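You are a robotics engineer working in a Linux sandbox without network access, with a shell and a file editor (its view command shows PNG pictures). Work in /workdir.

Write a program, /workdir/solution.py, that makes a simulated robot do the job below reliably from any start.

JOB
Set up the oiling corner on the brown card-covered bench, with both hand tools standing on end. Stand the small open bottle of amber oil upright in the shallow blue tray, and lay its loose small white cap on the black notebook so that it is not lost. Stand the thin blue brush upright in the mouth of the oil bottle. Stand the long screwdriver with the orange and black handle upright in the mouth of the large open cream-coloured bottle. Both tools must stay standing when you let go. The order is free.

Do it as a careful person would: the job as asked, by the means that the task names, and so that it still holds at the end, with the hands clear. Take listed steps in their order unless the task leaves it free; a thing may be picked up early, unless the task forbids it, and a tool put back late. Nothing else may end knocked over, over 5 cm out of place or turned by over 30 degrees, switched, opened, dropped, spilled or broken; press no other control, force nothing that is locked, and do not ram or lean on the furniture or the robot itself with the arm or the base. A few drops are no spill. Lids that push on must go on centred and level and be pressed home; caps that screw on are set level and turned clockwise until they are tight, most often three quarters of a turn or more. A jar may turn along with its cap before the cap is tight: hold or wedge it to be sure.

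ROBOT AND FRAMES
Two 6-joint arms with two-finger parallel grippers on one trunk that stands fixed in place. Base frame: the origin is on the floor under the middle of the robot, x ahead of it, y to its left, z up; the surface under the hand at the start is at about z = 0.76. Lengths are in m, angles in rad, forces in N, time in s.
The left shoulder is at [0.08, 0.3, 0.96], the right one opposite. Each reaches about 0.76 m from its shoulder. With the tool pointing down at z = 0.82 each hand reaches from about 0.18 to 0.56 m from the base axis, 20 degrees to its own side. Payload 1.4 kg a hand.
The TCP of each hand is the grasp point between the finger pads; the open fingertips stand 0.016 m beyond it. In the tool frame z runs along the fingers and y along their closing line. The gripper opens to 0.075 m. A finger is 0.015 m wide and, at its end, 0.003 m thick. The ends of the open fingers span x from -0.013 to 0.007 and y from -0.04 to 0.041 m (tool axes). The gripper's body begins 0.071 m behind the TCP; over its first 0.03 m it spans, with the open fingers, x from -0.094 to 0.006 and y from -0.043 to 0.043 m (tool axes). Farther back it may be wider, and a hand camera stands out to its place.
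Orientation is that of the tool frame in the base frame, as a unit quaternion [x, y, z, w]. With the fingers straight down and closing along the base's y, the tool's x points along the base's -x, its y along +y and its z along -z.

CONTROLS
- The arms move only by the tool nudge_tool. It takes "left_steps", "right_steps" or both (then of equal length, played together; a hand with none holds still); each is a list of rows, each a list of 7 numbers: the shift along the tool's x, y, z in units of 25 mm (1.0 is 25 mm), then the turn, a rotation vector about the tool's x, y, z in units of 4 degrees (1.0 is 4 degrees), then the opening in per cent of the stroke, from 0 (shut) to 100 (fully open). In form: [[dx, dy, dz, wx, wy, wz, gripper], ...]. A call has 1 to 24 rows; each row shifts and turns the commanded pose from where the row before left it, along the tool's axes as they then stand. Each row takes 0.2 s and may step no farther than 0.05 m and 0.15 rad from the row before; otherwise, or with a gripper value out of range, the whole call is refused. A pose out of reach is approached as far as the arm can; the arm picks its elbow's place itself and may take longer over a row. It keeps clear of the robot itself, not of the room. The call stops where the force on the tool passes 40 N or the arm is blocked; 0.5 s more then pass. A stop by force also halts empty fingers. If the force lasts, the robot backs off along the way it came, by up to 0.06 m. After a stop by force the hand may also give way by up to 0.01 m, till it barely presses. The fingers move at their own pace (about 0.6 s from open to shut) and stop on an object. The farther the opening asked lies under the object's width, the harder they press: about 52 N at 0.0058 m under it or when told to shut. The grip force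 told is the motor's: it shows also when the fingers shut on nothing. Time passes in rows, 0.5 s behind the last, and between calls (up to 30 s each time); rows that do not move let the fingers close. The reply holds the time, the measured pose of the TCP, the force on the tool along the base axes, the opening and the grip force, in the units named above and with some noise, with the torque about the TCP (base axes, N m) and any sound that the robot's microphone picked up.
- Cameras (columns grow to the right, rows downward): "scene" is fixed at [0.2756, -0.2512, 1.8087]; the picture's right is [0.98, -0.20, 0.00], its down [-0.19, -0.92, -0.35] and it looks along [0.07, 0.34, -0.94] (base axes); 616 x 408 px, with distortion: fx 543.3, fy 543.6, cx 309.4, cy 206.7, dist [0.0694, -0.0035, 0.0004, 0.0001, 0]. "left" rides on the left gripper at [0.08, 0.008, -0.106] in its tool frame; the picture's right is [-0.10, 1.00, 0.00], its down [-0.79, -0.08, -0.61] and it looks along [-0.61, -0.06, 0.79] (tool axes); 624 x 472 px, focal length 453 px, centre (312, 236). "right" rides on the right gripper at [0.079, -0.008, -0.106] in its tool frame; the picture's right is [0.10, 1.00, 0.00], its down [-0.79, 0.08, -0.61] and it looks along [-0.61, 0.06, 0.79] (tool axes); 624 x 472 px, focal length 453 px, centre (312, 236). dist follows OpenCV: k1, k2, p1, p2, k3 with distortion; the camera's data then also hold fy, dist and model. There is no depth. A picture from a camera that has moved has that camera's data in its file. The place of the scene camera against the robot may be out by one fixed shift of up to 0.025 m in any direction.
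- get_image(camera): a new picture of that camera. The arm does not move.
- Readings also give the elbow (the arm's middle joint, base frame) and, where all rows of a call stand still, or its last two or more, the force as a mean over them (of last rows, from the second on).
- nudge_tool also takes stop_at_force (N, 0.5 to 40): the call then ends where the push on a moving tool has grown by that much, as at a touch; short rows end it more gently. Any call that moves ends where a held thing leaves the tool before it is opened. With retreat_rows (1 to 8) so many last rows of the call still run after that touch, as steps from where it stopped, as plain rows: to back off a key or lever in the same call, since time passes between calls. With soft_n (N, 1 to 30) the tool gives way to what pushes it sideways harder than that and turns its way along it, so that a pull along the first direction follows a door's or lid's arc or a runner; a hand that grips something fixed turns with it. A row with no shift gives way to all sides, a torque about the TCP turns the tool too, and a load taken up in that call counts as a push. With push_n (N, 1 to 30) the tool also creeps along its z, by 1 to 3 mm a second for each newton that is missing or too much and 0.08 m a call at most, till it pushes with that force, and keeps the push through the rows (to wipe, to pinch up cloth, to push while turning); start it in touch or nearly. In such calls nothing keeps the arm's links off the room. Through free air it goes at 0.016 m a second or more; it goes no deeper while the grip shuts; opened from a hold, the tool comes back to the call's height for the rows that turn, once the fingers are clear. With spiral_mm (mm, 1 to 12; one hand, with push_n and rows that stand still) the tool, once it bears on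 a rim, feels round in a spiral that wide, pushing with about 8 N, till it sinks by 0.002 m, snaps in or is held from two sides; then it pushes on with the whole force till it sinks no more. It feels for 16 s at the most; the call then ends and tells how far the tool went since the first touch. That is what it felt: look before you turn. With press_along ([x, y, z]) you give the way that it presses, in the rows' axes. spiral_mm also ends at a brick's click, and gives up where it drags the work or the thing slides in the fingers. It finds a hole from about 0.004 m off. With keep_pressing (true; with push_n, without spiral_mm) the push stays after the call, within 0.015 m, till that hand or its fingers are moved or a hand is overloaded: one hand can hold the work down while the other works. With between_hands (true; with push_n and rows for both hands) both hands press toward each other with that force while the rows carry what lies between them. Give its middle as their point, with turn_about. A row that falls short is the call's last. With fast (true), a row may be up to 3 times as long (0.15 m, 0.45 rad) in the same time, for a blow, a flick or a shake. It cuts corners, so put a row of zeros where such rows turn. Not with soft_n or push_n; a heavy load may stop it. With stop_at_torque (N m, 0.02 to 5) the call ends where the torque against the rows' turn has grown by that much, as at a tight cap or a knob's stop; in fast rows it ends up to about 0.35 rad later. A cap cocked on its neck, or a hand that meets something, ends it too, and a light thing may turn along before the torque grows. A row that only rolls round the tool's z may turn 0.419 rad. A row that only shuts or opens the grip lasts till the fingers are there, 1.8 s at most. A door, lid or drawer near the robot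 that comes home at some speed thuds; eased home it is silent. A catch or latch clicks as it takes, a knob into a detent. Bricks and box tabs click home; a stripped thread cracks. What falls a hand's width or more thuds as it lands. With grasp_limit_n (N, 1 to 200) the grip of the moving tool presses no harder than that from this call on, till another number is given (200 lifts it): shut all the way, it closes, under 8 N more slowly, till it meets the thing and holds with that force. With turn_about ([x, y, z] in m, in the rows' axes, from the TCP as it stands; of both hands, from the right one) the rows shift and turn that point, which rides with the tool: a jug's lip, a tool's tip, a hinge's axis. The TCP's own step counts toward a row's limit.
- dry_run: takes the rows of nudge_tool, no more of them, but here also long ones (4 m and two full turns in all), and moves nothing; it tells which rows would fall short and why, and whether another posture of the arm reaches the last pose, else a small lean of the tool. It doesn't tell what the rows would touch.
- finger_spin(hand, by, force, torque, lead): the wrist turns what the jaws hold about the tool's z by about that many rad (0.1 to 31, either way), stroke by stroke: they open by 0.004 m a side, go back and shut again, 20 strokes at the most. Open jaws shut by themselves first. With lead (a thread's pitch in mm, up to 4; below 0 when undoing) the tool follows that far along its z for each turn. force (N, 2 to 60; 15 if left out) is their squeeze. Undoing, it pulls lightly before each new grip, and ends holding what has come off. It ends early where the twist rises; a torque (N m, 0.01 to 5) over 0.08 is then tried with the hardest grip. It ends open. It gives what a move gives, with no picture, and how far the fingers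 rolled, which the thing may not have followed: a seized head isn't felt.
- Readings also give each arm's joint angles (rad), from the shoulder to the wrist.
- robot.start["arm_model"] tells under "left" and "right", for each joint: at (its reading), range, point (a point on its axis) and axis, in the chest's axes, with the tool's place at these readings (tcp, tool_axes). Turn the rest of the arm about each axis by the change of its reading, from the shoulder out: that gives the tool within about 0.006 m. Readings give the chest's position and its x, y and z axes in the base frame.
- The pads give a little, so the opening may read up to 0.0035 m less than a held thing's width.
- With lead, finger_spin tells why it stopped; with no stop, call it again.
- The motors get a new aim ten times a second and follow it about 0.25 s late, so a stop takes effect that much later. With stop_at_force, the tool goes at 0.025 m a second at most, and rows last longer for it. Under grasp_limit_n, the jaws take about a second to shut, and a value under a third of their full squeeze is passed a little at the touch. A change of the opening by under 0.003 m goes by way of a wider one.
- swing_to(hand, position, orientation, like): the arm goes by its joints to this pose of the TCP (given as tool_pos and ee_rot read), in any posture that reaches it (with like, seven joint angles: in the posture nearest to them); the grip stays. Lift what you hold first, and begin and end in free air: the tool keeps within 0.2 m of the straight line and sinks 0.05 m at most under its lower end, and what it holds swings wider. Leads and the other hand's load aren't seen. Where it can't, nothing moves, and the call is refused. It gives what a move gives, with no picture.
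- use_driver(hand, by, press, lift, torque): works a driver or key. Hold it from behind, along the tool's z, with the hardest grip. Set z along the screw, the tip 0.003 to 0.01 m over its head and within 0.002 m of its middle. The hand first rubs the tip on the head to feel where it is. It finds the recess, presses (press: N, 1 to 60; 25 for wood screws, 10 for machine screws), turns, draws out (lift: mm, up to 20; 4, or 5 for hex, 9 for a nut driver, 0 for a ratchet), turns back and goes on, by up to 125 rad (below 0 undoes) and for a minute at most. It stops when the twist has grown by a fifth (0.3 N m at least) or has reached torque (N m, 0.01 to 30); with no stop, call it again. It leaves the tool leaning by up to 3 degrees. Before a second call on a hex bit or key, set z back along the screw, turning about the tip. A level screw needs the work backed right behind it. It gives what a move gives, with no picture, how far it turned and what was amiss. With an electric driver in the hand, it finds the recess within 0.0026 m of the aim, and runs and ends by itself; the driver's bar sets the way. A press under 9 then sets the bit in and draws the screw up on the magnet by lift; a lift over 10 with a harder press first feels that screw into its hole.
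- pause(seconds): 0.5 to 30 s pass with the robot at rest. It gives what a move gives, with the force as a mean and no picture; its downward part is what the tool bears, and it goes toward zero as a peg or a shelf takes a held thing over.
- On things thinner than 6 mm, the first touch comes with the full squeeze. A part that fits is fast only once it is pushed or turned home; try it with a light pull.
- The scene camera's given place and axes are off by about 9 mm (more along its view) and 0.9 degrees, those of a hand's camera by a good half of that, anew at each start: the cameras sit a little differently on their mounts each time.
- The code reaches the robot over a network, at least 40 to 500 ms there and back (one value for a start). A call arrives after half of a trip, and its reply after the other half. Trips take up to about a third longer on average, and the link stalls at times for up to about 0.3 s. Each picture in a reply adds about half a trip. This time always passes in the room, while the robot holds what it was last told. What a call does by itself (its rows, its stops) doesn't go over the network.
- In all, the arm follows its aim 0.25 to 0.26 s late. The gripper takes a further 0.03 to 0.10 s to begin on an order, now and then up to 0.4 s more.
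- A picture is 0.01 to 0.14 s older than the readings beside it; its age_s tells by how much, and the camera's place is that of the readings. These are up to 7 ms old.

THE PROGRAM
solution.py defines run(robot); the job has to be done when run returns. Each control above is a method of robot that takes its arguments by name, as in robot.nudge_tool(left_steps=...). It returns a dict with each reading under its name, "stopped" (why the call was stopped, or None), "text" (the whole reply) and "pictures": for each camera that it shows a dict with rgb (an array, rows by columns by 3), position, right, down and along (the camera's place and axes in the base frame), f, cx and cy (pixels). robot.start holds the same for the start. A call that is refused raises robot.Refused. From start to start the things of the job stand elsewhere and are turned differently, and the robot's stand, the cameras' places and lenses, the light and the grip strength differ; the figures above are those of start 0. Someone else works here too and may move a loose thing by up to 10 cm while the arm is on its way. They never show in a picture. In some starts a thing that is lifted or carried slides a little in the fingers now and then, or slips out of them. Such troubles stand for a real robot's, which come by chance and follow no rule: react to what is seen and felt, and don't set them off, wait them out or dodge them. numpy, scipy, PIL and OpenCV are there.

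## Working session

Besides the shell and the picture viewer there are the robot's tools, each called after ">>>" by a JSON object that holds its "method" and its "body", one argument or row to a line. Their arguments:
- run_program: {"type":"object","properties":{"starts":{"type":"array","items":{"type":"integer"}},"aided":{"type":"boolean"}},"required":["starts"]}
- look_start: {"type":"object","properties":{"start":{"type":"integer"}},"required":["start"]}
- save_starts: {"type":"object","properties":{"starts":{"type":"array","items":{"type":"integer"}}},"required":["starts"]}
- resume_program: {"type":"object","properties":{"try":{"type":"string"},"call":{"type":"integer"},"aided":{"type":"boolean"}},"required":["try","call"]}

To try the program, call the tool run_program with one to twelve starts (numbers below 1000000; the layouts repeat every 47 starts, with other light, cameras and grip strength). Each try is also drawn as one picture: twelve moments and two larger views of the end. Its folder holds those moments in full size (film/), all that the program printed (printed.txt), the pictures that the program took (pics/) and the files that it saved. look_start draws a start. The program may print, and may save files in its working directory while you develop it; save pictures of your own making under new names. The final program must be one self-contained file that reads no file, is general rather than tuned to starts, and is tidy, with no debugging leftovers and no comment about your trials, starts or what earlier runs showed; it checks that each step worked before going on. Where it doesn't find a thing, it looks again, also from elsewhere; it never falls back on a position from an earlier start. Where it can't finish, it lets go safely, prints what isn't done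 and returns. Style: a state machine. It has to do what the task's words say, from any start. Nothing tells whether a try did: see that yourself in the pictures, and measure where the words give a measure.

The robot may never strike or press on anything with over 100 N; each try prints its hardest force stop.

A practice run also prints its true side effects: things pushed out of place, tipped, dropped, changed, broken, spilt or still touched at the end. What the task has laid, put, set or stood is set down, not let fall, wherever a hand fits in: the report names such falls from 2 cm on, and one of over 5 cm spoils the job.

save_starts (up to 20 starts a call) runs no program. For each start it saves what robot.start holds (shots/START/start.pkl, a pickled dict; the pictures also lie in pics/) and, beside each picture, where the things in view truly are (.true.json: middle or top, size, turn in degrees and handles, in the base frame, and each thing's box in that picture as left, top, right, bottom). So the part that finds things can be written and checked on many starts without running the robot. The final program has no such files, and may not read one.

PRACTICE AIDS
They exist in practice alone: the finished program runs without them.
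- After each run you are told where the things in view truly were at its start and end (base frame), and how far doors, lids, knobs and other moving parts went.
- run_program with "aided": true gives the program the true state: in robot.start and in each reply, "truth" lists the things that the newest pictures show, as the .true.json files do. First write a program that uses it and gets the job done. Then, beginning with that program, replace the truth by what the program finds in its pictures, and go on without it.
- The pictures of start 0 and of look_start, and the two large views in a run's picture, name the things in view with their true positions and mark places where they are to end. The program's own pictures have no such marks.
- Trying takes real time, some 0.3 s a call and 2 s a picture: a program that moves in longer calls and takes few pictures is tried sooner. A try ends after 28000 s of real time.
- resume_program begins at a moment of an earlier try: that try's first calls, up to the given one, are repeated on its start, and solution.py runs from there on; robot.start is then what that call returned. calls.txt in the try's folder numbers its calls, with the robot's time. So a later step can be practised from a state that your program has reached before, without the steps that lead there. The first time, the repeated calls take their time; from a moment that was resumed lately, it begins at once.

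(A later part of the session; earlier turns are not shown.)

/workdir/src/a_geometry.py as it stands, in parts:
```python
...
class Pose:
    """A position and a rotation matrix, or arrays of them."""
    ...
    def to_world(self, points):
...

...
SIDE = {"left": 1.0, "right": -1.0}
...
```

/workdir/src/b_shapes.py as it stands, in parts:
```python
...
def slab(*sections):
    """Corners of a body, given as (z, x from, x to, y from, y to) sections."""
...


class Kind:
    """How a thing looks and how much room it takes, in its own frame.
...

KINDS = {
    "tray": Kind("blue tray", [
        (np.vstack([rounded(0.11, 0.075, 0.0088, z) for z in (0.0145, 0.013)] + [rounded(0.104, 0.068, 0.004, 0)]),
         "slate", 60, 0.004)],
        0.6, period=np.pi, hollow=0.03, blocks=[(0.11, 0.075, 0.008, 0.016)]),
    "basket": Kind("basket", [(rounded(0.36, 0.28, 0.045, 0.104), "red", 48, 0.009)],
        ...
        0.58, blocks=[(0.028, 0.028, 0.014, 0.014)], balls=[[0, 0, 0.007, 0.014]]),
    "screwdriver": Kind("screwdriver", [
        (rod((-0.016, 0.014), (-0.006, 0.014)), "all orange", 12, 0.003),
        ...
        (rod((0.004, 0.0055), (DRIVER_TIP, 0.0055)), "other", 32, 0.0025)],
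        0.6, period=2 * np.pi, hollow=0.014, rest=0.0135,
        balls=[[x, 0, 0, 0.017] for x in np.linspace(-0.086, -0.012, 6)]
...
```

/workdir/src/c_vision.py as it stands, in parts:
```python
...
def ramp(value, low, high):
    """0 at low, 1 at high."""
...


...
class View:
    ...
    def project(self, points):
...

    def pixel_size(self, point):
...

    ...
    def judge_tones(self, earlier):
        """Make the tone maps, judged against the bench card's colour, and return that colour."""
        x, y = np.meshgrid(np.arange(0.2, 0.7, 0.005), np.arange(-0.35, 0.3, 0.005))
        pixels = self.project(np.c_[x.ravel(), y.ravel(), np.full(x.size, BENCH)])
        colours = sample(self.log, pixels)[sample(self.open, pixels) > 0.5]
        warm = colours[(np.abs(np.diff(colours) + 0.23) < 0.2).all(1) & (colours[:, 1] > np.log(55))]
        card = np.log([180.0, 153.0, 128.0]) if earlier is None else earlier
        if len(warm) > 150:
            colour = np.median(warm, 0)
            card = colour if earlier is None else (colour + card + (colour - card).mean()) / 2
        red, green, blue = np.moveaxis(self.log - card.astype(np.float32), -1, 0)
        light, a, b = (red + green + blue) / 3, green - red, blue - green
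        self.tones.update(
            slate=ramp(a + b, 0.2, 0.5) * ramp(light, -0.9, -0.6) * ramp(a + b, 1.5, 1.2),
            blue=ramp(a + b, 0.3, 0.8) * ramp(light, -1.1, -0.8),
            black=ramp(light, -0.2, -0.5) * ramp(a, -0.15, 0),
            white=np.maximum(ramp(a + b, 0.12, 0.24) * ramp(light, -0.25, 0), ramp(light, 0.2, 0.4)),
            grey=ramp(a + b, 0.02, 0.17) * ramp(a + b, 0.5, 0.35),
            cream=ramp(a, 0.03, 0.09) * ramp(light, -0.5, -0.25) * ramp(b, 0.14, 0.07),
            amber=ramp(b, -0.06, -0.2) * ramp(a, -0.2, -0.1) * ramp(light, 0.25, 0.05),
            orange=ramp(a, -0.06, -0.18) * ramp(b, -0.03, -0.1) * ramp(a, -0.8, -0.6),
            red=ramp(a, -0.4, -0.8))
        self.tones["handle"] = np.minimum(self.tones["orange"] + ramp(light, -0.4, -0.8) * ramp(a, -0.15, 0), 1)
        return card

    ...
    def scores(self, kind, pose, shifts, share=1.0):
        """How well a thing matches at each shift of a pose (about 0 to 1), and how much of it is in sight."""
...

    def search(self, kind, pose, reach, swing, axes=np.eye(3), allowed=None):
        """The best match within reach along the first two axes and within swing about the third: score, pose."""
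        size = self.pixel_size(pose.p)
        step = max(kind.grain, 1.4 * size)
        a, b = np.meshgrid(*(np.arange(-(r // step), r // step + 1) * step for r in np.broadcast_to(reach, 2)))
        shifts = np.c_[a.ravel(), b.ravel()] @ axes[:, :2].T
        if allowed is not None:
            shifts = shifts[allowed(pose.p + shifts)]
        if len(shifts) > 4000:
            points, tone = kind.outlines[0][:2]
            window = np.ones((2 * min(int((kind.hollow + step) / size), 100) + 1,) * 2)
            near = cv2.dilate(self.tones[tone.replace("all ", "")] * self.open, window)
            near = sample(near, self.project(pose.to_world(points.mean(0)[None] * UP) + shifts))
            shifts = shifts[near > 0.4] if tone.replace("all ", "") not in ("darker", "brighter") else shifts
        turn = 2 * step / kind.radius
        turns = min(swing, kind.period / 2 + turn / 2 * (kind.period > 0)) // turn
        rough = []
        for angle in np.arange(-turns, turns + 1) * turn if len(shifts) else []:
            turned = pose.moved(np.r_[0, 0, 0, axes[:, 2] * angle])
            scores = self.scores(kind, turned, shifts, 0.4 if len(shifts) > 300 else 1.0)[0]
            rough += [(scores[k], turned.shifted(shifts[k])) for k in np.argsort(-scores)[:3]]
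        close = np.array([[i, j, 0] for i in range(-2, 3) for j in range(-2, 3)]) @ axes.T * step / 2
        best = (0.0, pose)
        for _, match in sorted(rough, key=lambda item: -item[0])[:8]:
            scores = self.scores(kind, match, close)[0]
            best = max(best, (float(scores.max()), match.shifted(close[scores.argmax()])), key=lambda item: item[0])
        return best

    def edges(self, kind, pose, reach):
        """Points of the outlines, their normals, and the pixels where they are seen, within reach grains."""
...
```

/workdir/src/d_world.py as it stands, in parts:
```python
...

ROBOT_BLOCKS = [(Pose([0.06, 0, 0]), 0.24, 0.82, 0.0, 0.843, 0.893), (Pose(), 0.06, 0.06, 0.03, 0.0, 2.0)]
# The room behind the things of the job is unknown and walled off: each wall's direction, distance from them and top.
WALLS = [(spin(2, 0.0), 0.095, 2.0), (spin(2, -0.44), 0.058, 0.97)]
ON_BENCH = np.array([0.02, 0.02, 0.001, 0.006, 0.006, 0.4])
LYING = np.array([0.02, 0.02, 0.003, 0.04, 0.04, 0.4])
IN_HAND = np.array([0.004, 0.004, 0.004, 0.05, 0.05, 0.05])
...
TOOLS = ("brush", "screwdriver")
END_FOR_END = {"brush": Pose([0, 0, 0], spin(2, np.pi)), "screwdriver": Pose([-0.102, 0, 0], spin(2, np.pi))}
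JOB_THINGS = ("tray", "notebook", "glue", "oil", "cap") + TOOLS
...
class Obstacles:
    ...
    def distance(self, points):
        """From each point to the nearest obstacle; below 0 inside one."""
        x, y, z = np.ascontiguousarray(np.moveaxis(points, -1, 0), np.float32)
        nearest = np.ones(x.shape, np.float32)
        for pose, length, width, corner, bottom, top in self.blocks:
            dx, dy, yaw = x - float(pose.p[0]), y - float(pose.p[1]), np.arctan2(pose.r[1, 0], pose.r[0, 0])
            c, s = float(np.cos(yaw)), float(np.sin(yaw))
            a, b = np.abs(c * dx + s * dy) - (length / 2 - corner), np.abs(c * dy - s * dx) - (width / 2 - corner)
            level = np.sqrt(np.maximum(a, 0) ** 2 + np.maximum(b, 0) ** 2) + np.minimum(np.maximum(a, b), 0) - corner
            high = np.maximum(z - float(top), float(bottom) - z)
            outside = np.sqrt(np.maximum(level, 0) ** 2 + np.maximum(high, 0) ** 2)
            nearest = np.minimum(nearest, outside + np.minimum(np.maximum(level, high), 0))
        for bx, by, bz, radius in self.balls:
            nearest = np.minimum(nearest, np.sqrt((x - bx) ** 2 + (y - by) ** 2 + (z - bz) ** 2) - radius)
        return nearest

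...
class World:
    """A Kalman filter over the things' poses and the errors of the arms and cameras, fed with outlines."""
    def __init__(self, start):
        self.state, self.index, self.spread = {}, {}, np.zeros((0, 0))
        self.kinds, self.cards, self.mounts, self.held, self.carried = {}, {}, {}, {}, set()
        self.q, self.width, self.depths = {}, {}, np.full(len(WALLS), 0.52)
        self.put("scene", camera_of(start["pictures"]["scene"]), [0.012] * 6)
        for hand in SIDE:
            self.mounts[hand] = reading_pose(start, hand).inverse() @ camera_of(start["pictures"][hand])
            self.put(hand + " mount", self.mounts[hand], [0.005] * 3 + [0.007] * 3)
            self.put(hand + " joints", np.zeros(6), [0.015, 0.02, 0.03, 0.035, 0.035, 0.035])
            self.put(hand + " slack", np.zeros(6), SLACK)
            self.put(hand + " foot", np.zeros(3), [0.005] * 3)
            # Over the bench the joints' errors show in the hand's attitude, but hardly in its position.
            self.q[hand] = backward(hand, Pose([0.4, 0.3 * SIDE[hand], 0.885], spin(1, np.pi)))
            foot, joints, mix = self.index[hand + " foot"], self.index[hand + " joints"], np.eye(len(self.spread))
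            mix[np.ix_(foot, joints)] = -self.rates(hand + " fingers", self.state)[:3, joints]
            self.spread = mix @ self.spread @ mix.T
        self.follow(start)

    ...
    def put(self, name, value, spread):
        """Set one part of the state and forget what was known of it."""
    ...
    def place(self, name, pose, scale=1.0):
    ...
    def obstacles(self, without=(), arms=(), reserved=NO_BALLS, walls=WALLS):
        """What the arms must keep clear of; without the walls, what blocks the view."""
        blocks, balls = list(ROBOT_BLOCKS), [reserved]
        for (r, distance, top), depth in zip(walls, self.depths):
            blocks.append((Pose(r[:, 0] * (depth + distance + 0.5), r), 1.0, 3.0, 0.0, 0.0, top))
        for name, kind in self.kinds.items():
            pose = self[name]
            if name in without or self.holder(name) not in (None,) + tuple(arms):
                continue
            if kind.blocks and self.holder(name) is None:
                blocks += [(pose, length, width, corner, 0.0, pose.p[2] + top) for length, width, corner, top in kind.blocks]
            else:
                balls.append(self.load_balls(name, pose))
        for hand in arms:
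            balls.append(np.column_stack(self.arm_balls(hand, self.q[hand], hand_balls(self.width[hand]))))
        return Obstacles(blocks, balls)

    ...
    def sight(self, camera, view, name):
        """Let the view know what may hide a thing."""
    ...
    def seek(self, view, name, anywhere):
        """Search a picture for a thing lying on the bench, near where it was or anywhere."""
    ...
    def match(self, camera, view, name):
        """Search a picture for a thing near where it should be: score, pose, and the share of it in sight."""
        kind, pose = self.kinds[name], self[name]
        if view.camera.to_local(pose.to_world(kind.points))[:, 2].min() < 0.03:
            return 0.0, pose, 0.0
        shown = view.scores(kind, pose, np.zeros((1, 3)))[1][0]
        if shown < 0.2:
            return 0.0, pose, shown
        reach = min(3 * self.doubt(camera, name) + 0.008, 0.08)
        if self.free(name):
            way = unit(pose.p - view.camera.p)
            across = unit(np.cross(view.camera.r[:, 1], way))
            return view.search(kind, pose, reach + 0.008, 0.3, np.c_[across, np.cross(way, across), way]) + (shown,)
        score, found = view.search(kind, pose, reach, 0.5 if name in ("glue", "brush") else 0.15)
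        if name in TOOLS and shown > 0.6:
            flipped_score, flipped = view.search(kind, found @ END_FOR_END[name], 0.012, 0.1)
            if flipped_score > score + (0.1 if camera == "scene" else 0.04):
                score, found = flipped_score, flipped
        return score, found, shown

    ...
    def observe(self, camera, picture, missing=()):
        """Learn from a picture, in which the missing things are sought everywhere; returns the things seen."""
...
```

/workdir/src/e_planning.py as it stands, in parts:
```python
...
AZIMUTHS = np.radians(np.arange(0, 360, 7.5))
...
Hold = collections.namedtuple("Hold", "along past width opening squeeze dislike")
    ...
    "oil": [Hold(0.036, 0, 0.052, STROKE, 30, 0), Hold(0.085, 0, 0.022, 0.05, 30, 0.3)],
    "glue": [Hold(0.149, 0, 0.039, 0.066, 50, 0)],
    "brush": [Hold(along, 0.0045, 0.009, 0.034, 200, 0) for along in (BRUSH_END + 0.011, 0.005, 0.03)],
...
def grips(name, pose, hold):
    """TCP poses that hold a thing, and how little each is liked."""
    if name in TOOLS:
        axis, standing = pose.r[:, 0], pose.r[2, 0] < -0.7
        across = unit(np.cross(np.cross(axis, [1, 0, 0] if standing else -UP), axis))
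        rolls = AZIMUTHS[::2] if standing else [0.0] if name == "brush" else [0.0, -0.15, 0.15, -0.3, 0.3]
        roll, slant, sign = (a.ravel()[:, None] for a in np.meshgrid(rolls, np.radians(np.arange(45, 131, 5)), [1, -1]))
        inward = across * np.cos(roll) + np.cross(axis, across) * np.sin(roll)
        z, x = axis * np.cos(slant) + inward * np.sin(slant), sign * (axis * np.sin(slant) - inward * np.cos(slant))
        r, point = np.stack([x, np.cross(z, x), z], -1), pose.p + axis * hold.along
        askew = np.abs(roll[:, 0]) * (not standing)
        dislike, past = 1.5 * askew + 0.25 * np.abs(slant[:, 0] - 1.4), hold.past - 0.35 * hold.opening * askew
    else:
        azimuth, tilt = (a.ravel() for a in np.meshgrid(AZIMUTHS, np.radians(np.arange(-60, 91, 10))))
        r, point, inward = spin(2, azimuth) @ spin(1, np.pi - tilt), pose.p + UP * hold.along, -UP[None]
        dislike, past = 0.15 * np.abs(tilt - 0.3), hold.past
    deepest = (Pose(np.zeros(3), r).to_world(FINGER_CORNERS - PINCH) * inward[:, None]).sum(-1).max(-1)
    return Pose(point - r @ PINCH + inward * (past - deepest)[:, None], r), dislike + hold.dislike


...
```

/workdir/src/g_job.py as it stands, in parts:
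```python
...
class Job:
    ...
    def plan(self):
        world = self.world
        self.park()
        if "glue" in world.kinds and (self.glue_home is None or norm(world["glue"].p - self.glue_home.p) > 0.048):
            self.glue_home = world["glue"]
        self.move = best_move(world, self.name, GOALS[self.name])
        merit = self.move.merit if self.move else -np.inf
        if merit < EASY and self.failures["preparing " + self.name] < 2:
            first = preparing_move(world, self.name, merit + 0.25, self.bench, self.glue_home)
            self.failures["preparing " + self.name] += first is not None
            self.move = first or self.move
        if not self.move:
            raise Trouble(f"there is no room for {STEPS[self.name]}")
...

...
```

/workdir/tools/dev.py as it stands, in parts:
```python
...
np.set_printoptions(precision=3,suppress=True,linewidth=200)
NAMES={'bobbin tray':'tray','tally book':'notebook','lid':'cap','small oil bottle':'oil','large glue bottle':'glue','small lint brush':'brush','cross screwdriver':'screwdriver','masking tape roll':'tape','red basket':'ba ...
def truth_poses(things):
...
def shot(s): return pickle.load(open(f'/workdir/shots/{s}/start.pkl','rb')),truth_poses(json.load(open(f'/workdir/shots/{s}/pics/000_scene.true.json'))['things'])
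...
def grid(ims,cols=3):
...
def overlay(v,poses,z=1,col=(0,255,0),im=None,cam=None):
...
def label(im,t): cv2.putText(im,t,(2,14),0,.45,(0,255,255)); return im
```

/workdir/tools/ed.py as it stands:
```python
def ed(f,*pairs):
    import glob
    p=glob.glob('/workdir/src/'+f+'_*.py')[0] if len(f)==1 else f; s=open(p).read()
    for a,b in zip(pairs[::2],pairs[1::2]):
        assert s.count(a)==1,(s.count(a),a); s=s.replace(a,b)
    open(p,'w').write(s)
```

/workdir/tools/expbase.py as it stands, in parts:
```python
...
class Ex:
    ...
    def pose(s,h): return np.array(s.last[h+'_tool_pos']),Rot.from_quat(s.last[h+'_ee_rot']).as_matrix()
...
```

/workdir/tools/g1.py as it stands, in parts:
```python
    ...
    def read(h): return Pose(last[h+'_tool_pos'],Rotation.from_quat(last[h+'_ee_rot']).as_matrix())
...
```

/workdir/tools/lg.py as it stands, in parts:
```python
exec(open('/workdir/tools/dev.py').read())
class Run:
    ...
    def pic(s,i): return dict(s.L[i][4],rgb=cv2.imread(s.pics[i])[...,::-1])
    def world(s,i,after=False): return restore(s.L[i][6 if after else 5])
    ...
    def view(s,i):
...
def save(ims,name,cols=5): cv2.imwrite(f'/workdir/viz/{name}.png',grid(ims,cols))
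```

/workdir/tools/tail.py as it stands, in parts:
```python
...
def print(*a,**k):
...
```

View /workdir/viz/a.png

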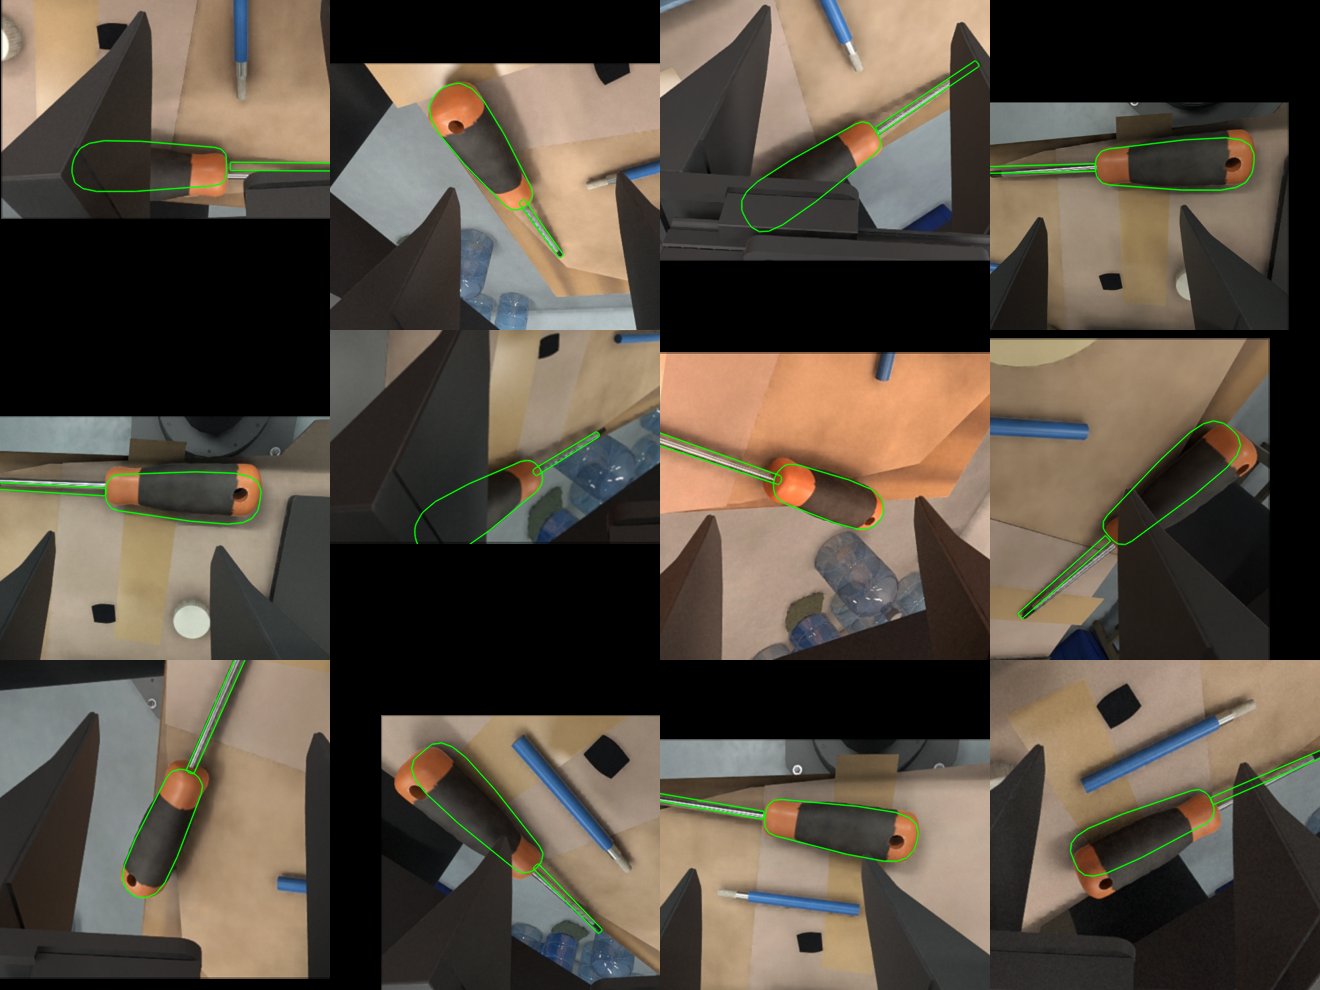

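```bash
cd /workdir/tools; export OMP_NUM_THREADS=1 OPENBLAS_NUM_THREADS=1; cat > /tmp/a.py <<'E'
exec(open('/workdir/tools/lg.py').read())
ims=[]
for r in ['016_start12','016_start3']:
    R=Run(r); T=shot(int(R.d.split('start')[-1]))[1]; k=0
    for i in range(14):
        if 'screwdriver' not in R.L[i][8]: continue
        W=R.world(i,True); P=W['screwdriver']; off=W['tray'].p-T['tray'].p; off[2]=0; ix=W.index['screwdriver']
        ends=lambda P:P.to_world(np.array([[-.1,0,0],[0,0,0],[.1,0,0]]))
        print(r,i,R.L[i][2][0],((ends(P)-ends(T['screwdriver'])-off)*1e3).round().astype(int).tolist(),'sd',(np.sqrt(np.diag(W.spread)[ix])*1e3).round(1))
        if k<4:
            k+=1; W0=R.world(i); v=W0.view(R.L[i][2],R.pic(i)); W0.sight(R.L[i][2],v,'screwdriver')
            sc,M=(W0.match(R.L[i][2],v,'screwdriver')[:2] if i else W0.seek(v,'screwdriver',True)); z=3 if R.L[i][2]=='scene' else 1.5
            im=overlay(v,{'screwdriver':M},z); pts,nr,px=v.edges(KINDS['screwdriver'],M,1.5)
            for p in px: cv2.circle(im,tuple(((p+.5)*z).astype(int)),2,(255,0,255),-1)
            c=(v.project(M.p[None])[0]*z).astype(int); im=np.pad(im,((200,200),(200,200),(0,0)))[c[1]+35:c[1]+365,c[0]+35:c[0]+365]; ims.append(label(im.copy(),'L%d %.2f'%(i,sc)))
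save(ims,'a',4)
E
python /tmp/a.py
```

```text
016_start12 0 s [[0, -1, -1], [-1, -1, -2], [-2, -1, -2]] sd [ 5.9  6.   2.9 39.  39.9 16.7]
016_start12 1 s [[-1, -1, 0], [-2, -1, -1], [-3, -1, -2]] sd [ 5.8  5.9  2.9 38.3 39.9 15.4]
016_start12 4 l [[3, -1, -8], [1, -1, -8], [-1, -1, -7]] sd [ 4.4  4.1  1.2 10.6 39.4 10.2]
016_start12 6 l [[3, -1, -8], [1, 0, -7], [-1, 0, -6]] sd [ 4.4  4.1  1.1  9.5 38.9  9.2]
016_start12 9 r [[3, -1, -8], [1, -1, -7], [0, -1, -6]] sd [ 3.3  3.3  1.   8.6 38.8  7.9]
016_start12 11 r [[3, -1, -8], [2, 0, -7], [0, 0, -7]] sd [ 3.2  3.3  0.8  8.  38.6  7.4]
016_start12 12 s [[3, -1, -8], [2, 0, -7], [0, 0, -7]] sd [ 3.2  3.3  0.8  7.9 38.5  7.1]
016_start12 13 s [[3, -1, -8], [2, -1, -7], [0, 0, -7]] sd [ 3.2  3.3  0.8  7.8 38.4  7. ]
016_start3 0 s [[3, 1, -3], [-2, 1, -3], [-6, 1, -3]] sd [ 5.9  6.2  3.  39.8 40.  15.7]
016_start3 1 s [[3, 1, -4], [-2, 1, -3], [-6, 1, -3]] sd [ 5.8  6.1  3.  39.5 40.  13.5]
016_start3 6 l [[3, 4, 3], [-3, 4, -3], [-9, 5, -8]] sd [ 4.4  4.3  1.7 30.3 39.1  9.7]
016_start3 9 r [[2, 1, 6], [-2, 2, -3], [-7, 2, -13]] sd [ 3.3  3.4  1.3 11.2 38.3  8.1]
016_start3 11 r [[6, 3, 8], [4, 4, -3], [1, 4, -15]] sd [ 3.2  3.4  1.7 19.3 39.9  9.1]
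016_start3 12 s [[4, 2, 11], [2, 3, -1], [0, 4, -13]] sd [ 3.2  3.4  1.6 18.7 39.8  8.8]
016_start3 13 s [[4, 2, 12], [1, 3, 0], [-1, 4, -13]] sd [ 3.2  3.3  1.5 18.4 39.7  8.7]
```

View /workdir/viz/a.png

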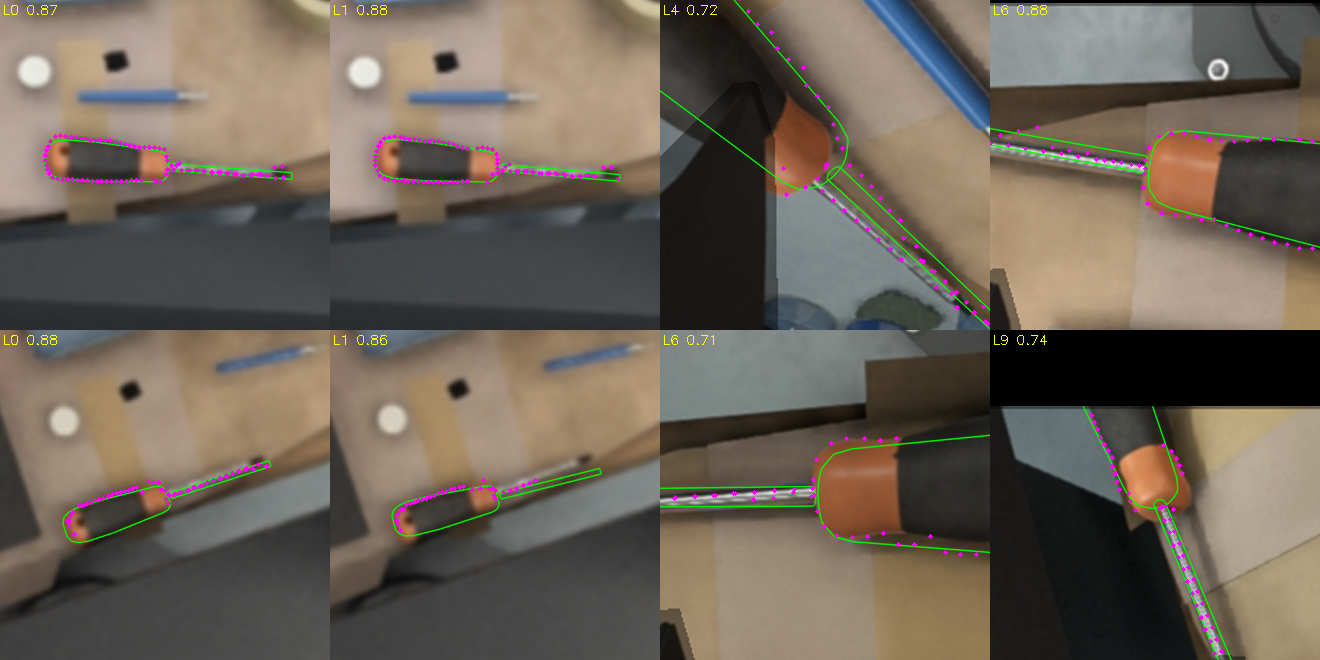

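```bash
cd /workdir/tools; export OMP_NUM_THREADS=1 OPENBLAS_NUM_THREADS=1; cat > /tmp/a.py <<'E'
exec(open('/workdir/tools/dev.py').read())
from scipy.optimize import least_squares
data=[]; ims=[]
def plate(x0,x1,y,z0,z1): return Kind('plate',[(slab((z0,x0,x1,-y,y),(z1,x0,x1,-y,y)),'darker',200,.004)],.3)
for s in range(39):
    st,T=shot(s); W=World(st); p=st['pictures']['scene']
    for n in('tray','glue','cap','oil','notebook','brush','tape','basket'):
        if n in T: W.place(n,T[n],1); W.put(n,T[n],[.0007]*3+[.003]*3 if n not in('basket','tape') else [.004]*3+[.01]*3)
    W.put('scene',W['scene'],[.02]*6)
    for k in range(2): W.observe('scene',p)
    v=W.last_view; v.hidden=lambda p:np.zeros(len(p),bool)
    K=plate(-.06,.18,.41,.85,.893); pts,nr,px=v.edges(K,Pose(),2.5); data.append((v,pts,nr,px))
    if s<6:
        im=cv2.resize(v.image[...,::-1].clip(0,255).astype(np.uint8),None,fx=.75,fy=.75)
        for q in px: cv2.circle(im,tuple((q*.75).astype(int)),1,(255,0,255),-1)
        ims.append(im)
def res(a):
    out=[]
    for v,pts,nr,px in data:
        P=pts.copy(); P[np.isclose(pts[:,0],-.06),0]=a[0]; P[np.isclose(pts[:,0],.18),0]=a[1]; P[np.isclose(pts[:,1],.41),1]=a[2]; P[np.isclose(pts[:,1],-.41),1]=-a[5]; P[np.isclose(pts[:,2],.85),2]=a[3]; P[np.isclose(pts[:,2],.893),2]=a[4]
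        out.append(((v.project(P)-px)*nr).sum(1))
    return out
r=least_squares(lambda a:np.concatenate(res(a)),[-.06,.18,.41,.85,.893,.41],loss='cauchy',f_scale=.7,x_scale=.01); print(r.x.round(4),np.median(abs(r.fun)))
for (v,pts,nr,px),e in list(zip(data,res(r.x)))[:39]:
    f=np.isclose(pts[:,0],.18); print(v.camera.p.round(2),f.sum(),'%.1f'%(np.median(e[f])*v.pixel_size(np.array([.18,0,.87]))*1e3) if f.any() else '',end=' ; ')
cv2.imwrite('/workdir/viz/a.png',grid(ims,3))
E
python /tmp/a.py
```

```text
[-0.078  0.163  0.432  0.8    0.863  0.431] 0.43321414452817836
[ 0.29 -0.26  1.84] 9 -13.7 ; [ 0.13 -0.09  1.82] 10 -17.6 ; [0.37 0.02 1.84] 15 -8.7 ; [0.24 0.03 1.89] 20 -12.1 ; [ 0.32 -0.12  1.84] 10 -8.5 ; [ 0.27 -0.04  1.81] 9 -11.7 ; [0.52 0.03 1.86] 61 -0.4 ; [ 0.31 -0.07  1.86] 7 -7.0 ; [0.6  0.22 1.79] 56 -0.2 ; [ 0.62 -0.24  1.79] 60 1.6 ; [0.36 0.2  1.84] 53 0.3 ; [0.19 0.06 1.87] 2 -10.7 ; [0.01 0.05 1.83] 57 -22.3 ; [0.2  0.17 1.78] 5 -7.4 ; [ 0.27 -0.02  1.86] 9 -7.6 ; [ 0.3  -0.05  1.91] 10 -10.6 ; [0.04 0.05 1.8 ] 1 -27.4 ; [ 0.44 -0.21  1.89] 68 0.6 ; [0.3  0.12 1.86] 22 -9.6 ; [0.15 0.01 1.82] 5 -23.2 ; [ 0.55 -0.04  1.9 ] 60 0.8 ; [0.29 0.2  1.83] 12 -14.7 ; [ 0.39 -0.02  1.91] 52 0.2 ; [ 0.37 -0.05  1.94] 18 0.5 ; [ 0.23 -0.16  1.83] 10 -14.9 ; [0.31 0.06 1.8 ] 60 0.5 ; [0.51 0.29 1.82] 44 1.4 ; [ 0.73 -0.1   1.8 ] 4 6.0 ; [ 0.21 -0.09  1.8 ] 7 -14.9 ; [0.17 0.   1.83] 2 -22.7 ; [0.13 0.   1.82] 9 -16.3 ; [ 0.3  -0.14  1.9 ] 8 -9.8 ; [ 0.67 -0.32  1.88] 78 -1.3 ; [ 0.13 -0.12  1.83] 6 -22.5 ; [0.59 0.09 1.85] 58 0.3 ; [0.32 0.12 1.86] 54 -0.0 ; [ 0.18 -0.19  1.83] 5 -9.9 ; [0.62 0.01 1.81] 60 -0.9 ; [ 0.27 -0.03  1.86] 8 -7.2 ; 
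```

View /workdir/viz/a.png

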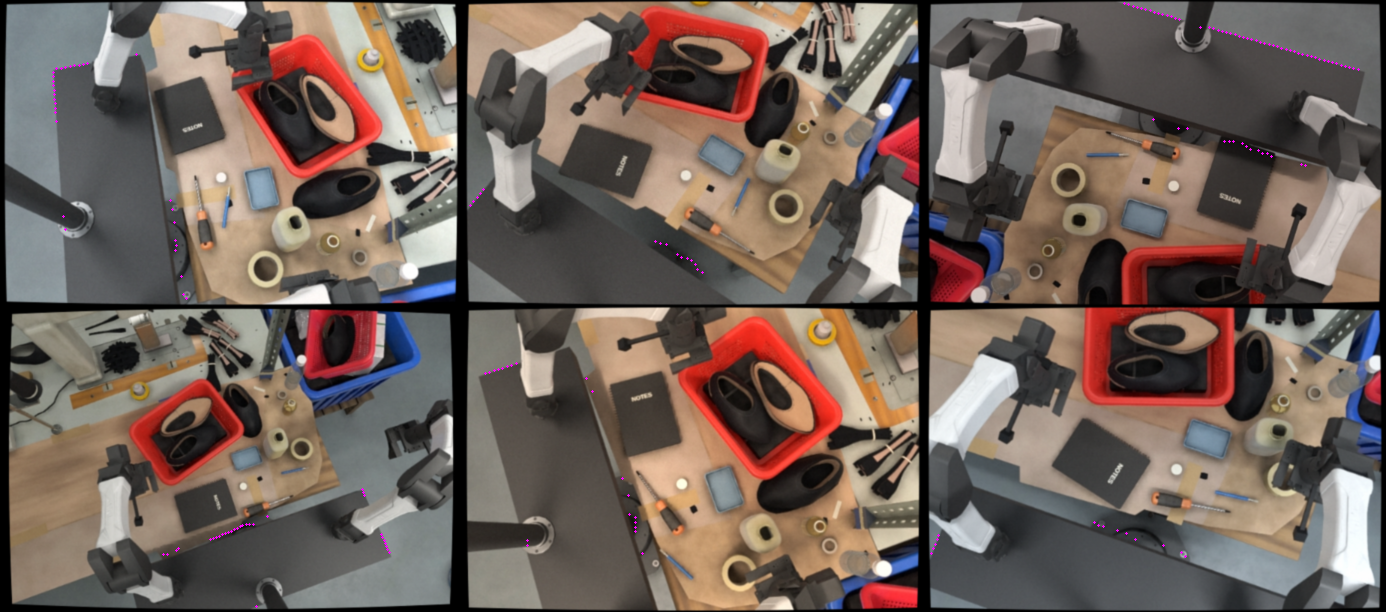

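```bash
cd /workdir/tools; export OMP_NUM_THREADS=1 OPENBLAS_NUM_THREADS=1; cat > /tmp/a.py <<'E'
exec(open('/workdir/tools/dev.py').read())
from scipy.optimize import least_squares
V=[]
def plate(a): return Kind('plate',[(slab((a[3],a[0],a[1],-a[2],a[2]),(a[4],a[0],a[1],-a[2],a[2])),'darker',200,.004)],.3)
for s in range(39):
    st,T=shot(s); W=World(st); p=st['pictures']['scene']
    for n in('tray','glue','cap','oil','notebook','brush','tape','basket'):
        if n in T: W.place(n,T[n],1); W.put(n,T[n],[.0007]*3+[.003]*3 if n not in('basket','tape') else [.004]*3+[.01]*3)
    W.put('scene',W['scene'],[.02]*6)
    for k in range(2): W.observe('scene',p)
    v=W.last_view; v.hidden=lambda p:np.zeros(len(p),bool); v.tones={'darker':v.tones['darker']}; V.append(v)
a0=np.array([-.078,.155,.432,.83,.863])
for it,reach in enumerate((6,4,2.5,1.5)):
    data=[(v,)+tuple(v.edges(plate(a0),Pose(),reach)) for v in V]
    def res(a):
        out=[]
        for v,pts,nr,px in data:
            P=pts.copy()
            for ax,old,new in((0,a0[0],a[0]),(0,a0[1],a[1]),(1,a0[2],a[2]),(1,-a0[2],-a[2]),(2,a0[3],a[3]),(2,a0[4],a[4])): P[np.isclose(pts[:,ax],old),ax]=new
            out.append(((v.project(P)-px)*nr).sum(1))
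        return out
    r=least_squares(lambda a:np.concatenate(res(a)),a0,loss='cauchy',f_scale=1,x_scale=.01); print(r.x.round(4),np.median(abs(r.fun)),len(r.fun)); E=res(r.x); old=a0; a0=r.x
ims=[]
for (v,pts,nr,px),e in zip(data,E):
    f=np.isclose(pts[:,0],old[1]); print('%.2f:%d:%.1f'%(v.camera.p[0],f.sum(),np.median(e[f])*v.pixel_size(np.array([.18,0,.87]))*1e3),end=' ')
    if len(ims)<6:
        im=cv2.resize((v.image[...,::-1]*1.4).clip(0,255).astype(np.uint8),None,fx=.75,fy=.75)
        for q in px: cv2.circle(im,tuple((q*.75).astype(int)),1,(255,0,255),-1)
        ims.append(im)
cv2.imwrite('/workdir/viz/a.png',grid(ims,3))
E
python /tmp/a.py
```

```text
[-0.08   0.163  0.434  0.799  0.86 ] 0.39698622361507796 3671
[-0.08   0.162  0.434  0.796  0.86 ] 0.3770587480029348 3978
[-0.08   0.162  0.434  0.796  0.86 ] 0.3687913310667662 3902
[-0.08   0.162  0.434  0.796  0.86 ] 0.35874342128202186 3845
0.29:50:0.0 0.13:26:0.4 0.37:52:0.7 0.24:53:-0.7 0.32:53:1.4 0.27:61:-0.3 0.52:60:-0.4 0.31:59:-0.5 0.60:57:0.1 0.62:66:1.9 0.36:51:-0.1 0.19:41:-1.3 0.01:26:0.2 0.20:39:0.8 0.27:49:-0.7 0.30:60:-0.5 0.04:32:-0.2 0.44:68:0.4 0.30:62:0.6 0.15:46:-1.0 0.55:58:0.6 0.29:55:-0.6 0.39:53:0.1 0.37:65:1.0 0.23:48:0.8 0.31:61:-0.3 0.51:45:1.5 0.73:72:-1.5 0.21:35:-0.7 0.17:41:0.0 0.13:33:0.2 0.30:59:-0.5 0.67:83:-0.9 0.13:22:0.9 0.59:56:0.5 0.32:57:-0.7 0.18:38:-0.1 0.62:60:-0.6 0.27:57:0.1 
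```

View /workdir/viz/a.png

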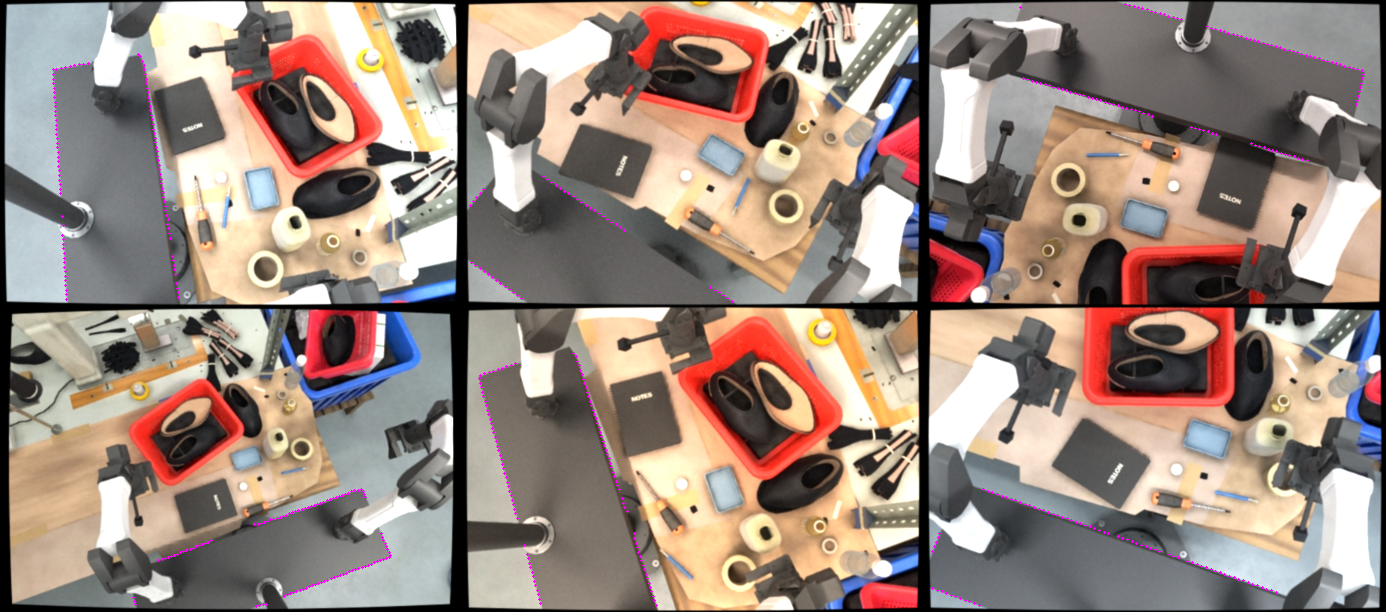

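```bash
cd /workdir/tools; export OMP_NUM_THREADS=1 OPENBLAS_NUM_THREADS=1; cat > /tmp/e.py <<'E'
import sys; sys.path.insert(0,'/workdir/tools')
from ed import ed
ed('b','''KINDS = {
''','''KINDS = {
    "plate": Kind("robot's plate", [(slab(*[(z, -0.121, 0.121, -0.434, 0.434) for z in (0.796, 0.86)]), "darker", 80, 0.006)],
                  0.4, 0.002, np.pi, blocks=[(0.244, 0.87, 0.0, 0.86)]),
''',
'0.6, period=2 * np.pi, hollow=0.014, rest=0.0135,','0.6, 0.001, period=2 * np.pi, hollow=0.014, rest=0.015,')
ed('c','blue=ramp(a + b, 0.3, 0.8) * ramp(light, -1.1, -0.8)','blue=ramp(a + b, 0.3, 0.8) * ramp(light, -1.6, -1.2)',
'ramp(light, -0.4, -0.8) * ramp(a, -0.15, 0), 1)','ramp(light, -0.4, -0.8) * ramp(a + b, 0.0, 0.14), 1)')
ed('d','''ROBOT_BLOCKS = [(Pose([0.06, 0, 0]), 0.24, 0.82, 0.0, 0.843, 0.893), (Pose(), 0.06, 0.06, 0.03, 0.0, 2.0)]
''','''PLATE, POLE = Pose([0.041, 0, 0]), (Pose(), 0.06, 0.06, 0.03, 2.0)
''',
'LYING = np.array([0.02, 0.02, 0.003, 0.04, 0.04, 0.4])','LYING = np.array([0.02, 0.02, 0.001, 0.012, 0.012, 0.4])',
'''        for pose, length, width, corner, bottom, top in self.blocks:''','''        for pose, length, width, corner, top in self.blocks:''',
'high = np.maximum(z - float(top), float(bottom) - z)','high = z - float(top)',
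'blocks, balls = list(ROBOT_BLOCKS), [reserved]','blocks, balls = [POLE], [reserved]',
'1.0, 3.0, 0.0, 0.0, top))','1.0, 3.0, 0.0, top))',
'corner, 0.0, pose.p[2] + top)','corner, pose.p[2] + top)',
'''        for hand in SIDE:
            self.mounts[hand] =''','''        self.place("plate", PLATE, 0.03)
        for hand in SIDE:
            self.mounts[hand] =''',
'''        if name in TOOLS and shown > 0.6:
            flipped_score, flipped = view.search(kind, found @ END_FOR_END[name], 0.012, 0.1)
            if flipped_score > score + (0.1 if camera == "scene" else 0.04):
''','''        if name in TOOLS and shown > 0.9:
            flipped_score, flipped = view.search(kind, found @ END_FOR_END[name], 0.012, 0.1)
            if flipped_score > score + (0.1 if camera == "scene" else 0.04) and view.shown(kind, flipped) > 0.95:
''',
'shown = view.scores(kind, pose, np.zeros((1, 3)))[1][0]','shown = view.shown(kind, pose)')
ed('c','''    def search(self''','''    def shown(self, kind, pose):
        return self.scores(kind, pose, np.zeros((1, 3)))[1][0]

    def search(self''')
ed('e','Hold(0.149, 0, 0.039, 0.066, 50, 0)','Hold(0.149, 0, 0.027, 0.06, 50, 0)',
'''        azimuth, tilt = (a.ravel() for a in np.meshgrid(AZIMUTHS, np.radians(np.arange(-60, 91, 10))))
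''','''        # The cream bottle's neck is oval and has to be taken across its narrow side.
        azimuths = np.arctan2(pose.r[1, 0], pose.r[0, 0]) + np.array([0, np.pi]) if name == "glue" else AZIMUTHS
        azimuth, tilt = (a.ravel() for a in np.meshgrid(azimuths, np.radians(np.arange(-60, 91, 10))))
''')
ed('g','self.failures["preparing " + self.name] < 2','self.failures["preparing " + self.name] < 3')
E
python /tmp/e.py; cat > t_replay.py <<'E'
# replays the looks of a run up to the first grasp with the current source; prints errors against the truth
exec(open('/workdir/tools/lg.py').read())
for r in sys.argv[1:]:
    R=Run(r); s=int(R.d.split('start')[-1]); st,T=shot(s); W=World(st); t0=time.time(); end=[e[1] for e in R.S if e[2]=='grasp'][0]; pl=[]
    for h in SIDE: W.view(h,st['pictures'][h])
    for i,e in enumerate(R.L):
        if e[1]>end: break
        W.q,W.width=dict(e[5]['q']),dict(e[5]['width']); seen=W.observe(e[2],R.pic(i),[n for n in KINDS if n not in W.kinds] if e[2]=='scene' else []); pl.append('%s%.2f'%(e[2][0],W.report['plate'][0]))
    ends=lambda P:P.to_world(np.array([[-.05,0,0],[.1,0,0]]))
    print(r,' '.join('%s%s'%(n[:3],((W[n].p-T[n].p)*1e3).round().astype(int)) for n in JOB_THINGS if n in W.kinds),'handle,tip',((ends(W['screwdriver'])-ends(T['screwdriver']))*1e3).round().astype(int).tolist(),'plate',' '.join(p for p in pl if p[1:]!='0.00')[:40],flush=True)
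E
(python t_replay.py 016_start1 016_start3 > /tmp/r1.txt 2>&1 & python t_replay.py 016_start9 016_start12 014 > /tmp/r2.txt 2>&1; wait); cat /tmp/r1.txt /tmp/r2.txt; (python t_plan.py "[3,8,9,14,16,19,12]" > /tmp/p1.txt 2>&1 & python t_plan.py "[21,23,25,27,36,37,18]" > /tmp/p2.txt 2>&1; wait); cat /tmp/p1.txt /tmp/p2.txt
```

```text
016_start1 tra[-1  6  0] not[-3  8  0] glu[2 7 1] oil[2 5 0] cap[0 7 0] bru[1 6 1] scr[-1  7  0] handle,tip [[-1, 7, 2], [0, 7, -4]] plate s0.41 s0.46 s0.43 s0.41
016_start3 tra[-14   2   1] not[-13   5   0] glu[-13   1   0] oil[-13   0   0] cap[-12   3   0] bru[-14   3   1] scr[-15   5  -1] handle,tip [[-14, 5, -1], [-17, 5, -3]] plate s0.70 s0.80 s0.81 s0.77
016_start9 tra[ 2 -3  0] not[6 0 0] glu[ 2 -3  0] oil[ 2 -3  0] cap[ 1 -1  0] bru[ 0 -2  1] scr[ 2 -3  0] handle,tip [[0, -2, 1], [5, -4, -1]] plate s0.66 s0.81 s0.79 s0.77
016_start12 tra[-21   0   0] not[-23  -2   0] glu[-17  -1   0] oil[-16  -2  -1] cap[-20   0   0] bru[-21  -1   0] scr[-22   0  -1] handle,tip [[-21, 0, -1], [-22, 0, -3]] plate s0.57 s0.55 s0.55 s0.61
014 tra[ 0  1 -1] not[-1  2  0] glu[0 2 0] oil[ 1  1 -1] cap[-1  2  0] bru[-2  1  0] scr[-1  0 -2] handle,tip [[-1, 0, 0], [-1, -1, -5]] plate s0.76 s0.90 s0.90 s0.89
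 3 | cap r 1.80 w28 t29 | oil r 1.89 w52 t40 | bru l 1.59 w9 t30 | scr r 1.64 w32 t13 10s
 8 | cap l 1.81 w28 t29 | oil r -0.07 w22 t80 [glu r 1.52 w27 t40 7s] oil r 1.55 w22 t50 | bru r 1.43 w9 t4 | scr r 1.87 w32 t10 15s
 9 | cap l 1.81 w28 t29 | none [glu l 0.93 w27 t80 8s] oil r 1.16 w22 t50 | bru r 1.72 w9 t35 | scr l 1.81 w32 t4 15s
14 | cap l 1.78 w28 t29 | none [glu l 1.16 w27 t70 8s] oil r 1.58 w22 t40 | bru l 1.76 w9 t35 | scr r 1.82 w32 t25 16s
16 | cap l 1.80 w28 t29 | none [glu r 1.52 w27 t40 2s] oil r 1.57 w22 t50 | bru l 1.78 w9 t35 | scr l 1.86 w32 t4 11s
19 | cap r 1.80 w28 t29 | oil r 0.81 w22 t29 [glu l 1.34 w27 t59 3s] oil r 1.60 w22 t40 | bru r 1.77 w9 t35 | scr r 1.86 w32 t10 11s
12 | cap l 1.78 w28 t29 | oil r 1.87 w52 t50 | bru l 1.77 w9 t35 | scr r 1.88 w32 t10 9s
21 | cap l 1.81 w28 t29 | none [glu r 1.52 w27 t40 9s] oil r 1.58 w22 t40 | bru r 1.73 w9 t35 | scr r 1.89 w32 t10 18s
23 | cap l 1.80 w28 t29 | oil r 1.91 w52 t40 | none [glu r 1.52 w27 t40 30s] bru r 1.32 w9 t25 | scr r 1.88 w32 t10 39s
25 | cap l 1.81 w28 t29 | none [glu r 1.52 w27 t40 4s] oil r 1.56 w22 t50 | bru r 1.39 w9 t4 | scr r 1.88 w32 t10 12s
27 | cap l 1.80 w28 t29 | none [glu r 1.53 w27 t40 5s] oil r 1.55 w22 t50 | bru r 1.72 w9 t35 | scr r 1.87 w32 t10 11s
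36 | cap l 1.80 w28 t29 | none [glu l 1.35 w27 t59 7s] oil r 1.59 w22 t40 | bru r 1.77 w9 t35 | scr l 1.88 w32 t4 14s
37 | cap l 1.80 w28 t29 | oil r 0.86 w22 t40 [glu r 1.52 w27 t40 3s] oil r 1.58 w22 t40 | bru l 1.75 w9 t35 | scr r 1.87 w32 t10 11s
18 | cap r 1.80 w28 t29 | oil r 1.88 w52 t50 | bru r 0.60 w9 t14 [bru r 1.96 w9 t10 4s] bru r 1.47 w9 t30 | scr r 1.88 w32 t10 14s
```

```bash
cd /workdir/tools; export OMP_NUM_THREADS=1 OPENBLAS_NUM_THREADS=1; cat > t_plate.py <<'E'
exec(open('/workdir/tools/dev.py').read())
ims=[];E=[]
for s in eval(sys.argv[1]):
    st,T=shot(s); W=World(st); p=st['pictures']['scene']; sc=[]
    for k in range(2): W.observe('scene',p,[n for n in KINDS if n not in W.kinds]); sc.append(W.report['plate'][0])
    e=np.mean([W[n].p-T[n].p for n in('tray','cap','brush') if n in W.kinds],0)*1e3; E.append(e); print(s,e[:2].round(),np.round(sc,2),end=' | ')
    if abs(e[0])>6: ims.append(label(overlay(W.last_view,{n:W[n] for n in('plate','tray','screwdriver') if n in W.kinds},.75),str(s)))
print('rms',np.sqrt(np.mean(np.square(E),0)))
if ims: cv2.imwrite('/workdir/viz/%s.png'%sys.argv[2],grid(ims[:6],3))
E
(python t_plate.py "range(0,20)" a > /tmp/r1.txt 2>&1 & python t_plate.py "range(20,39)" b > /tmp/r2.txt 2>&1; wait); cat /tmp/r1.txt /tmp/r2.txt
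```

```text
0 [-1.  4.] [0.81 0.91] | 1 [-11.  27.] [0.37 0.38] | 2 [ 5. -5.] [0.77 0.8 ] | 3 [-37.  11.] [0.66 0.73] | 4 [ 1. -8.] [0.86 0.89] | 5 [  2. -35.] [0.78 0.77] | 6 [ 2. 10.] [0.88 0.9 ] | 7 [-1. 13.] [0.87 0.89] | 8 [2. 2.] [0.8 0.8] | 9 [ 1. -4.] [0.66 0.79] | 10 [-1. -6.] [0.88 0.84] | 11 [-1. -5.] [0.74 0.79] | 12 [-20.   2.] [0.73 0.7 ] | 13 [0. 2.] [0.65 0.7 ] | 14 [-1. -6.] [0.74 0.78] | 15 [-33.   8.] [0.64 0.79] | 16 [ 28. -29.] [0.5  0.52] | 17 [105. -87.] [0.77 0.89] | 18 [  2. -20.] [0.91 0.93] | 19 [  0. -13.] [0.66 0.79] | rms [27.141 24.119  0.358]
20 [-0.  7.] [0.87 0.88] | 21 [ -1. -11.] [0.83 0.89] | 22 [2. 6.] [0.84 0.89] | 23 [0. 4.] [0.89 0.88] | 24 [ 4. -2.] [0.82 0.76] | 25 [2. 9.] [0.89 0.9 ] | 26 [ -2. -12.] [0.73 0.81] | 27 [-3. 26.] [0.75 0.74] | 28 [  3. -10.] [0.52 0.51] | 29 [-18.  27.] [0.64 0.64] | 30 [ 0. -2.] [0.5  0.55] | 31 [ 0. -4.] [0.94 0.96] | 32 [-0. 10.] [0.74 0.75] | 33 [-1.  7.] [0. 0.] | 34 [-33. -14.] [0.89 0.91] | 35 [-33.  12.] [0.85 0.87] | 36 [ 2. -0.] [0.65 0.64] | 37 [  1. -21.] [0.83 0.83] | 38 [1. 3.] [0.83 0.88] | rms [11.651 12.418  0.354]
```

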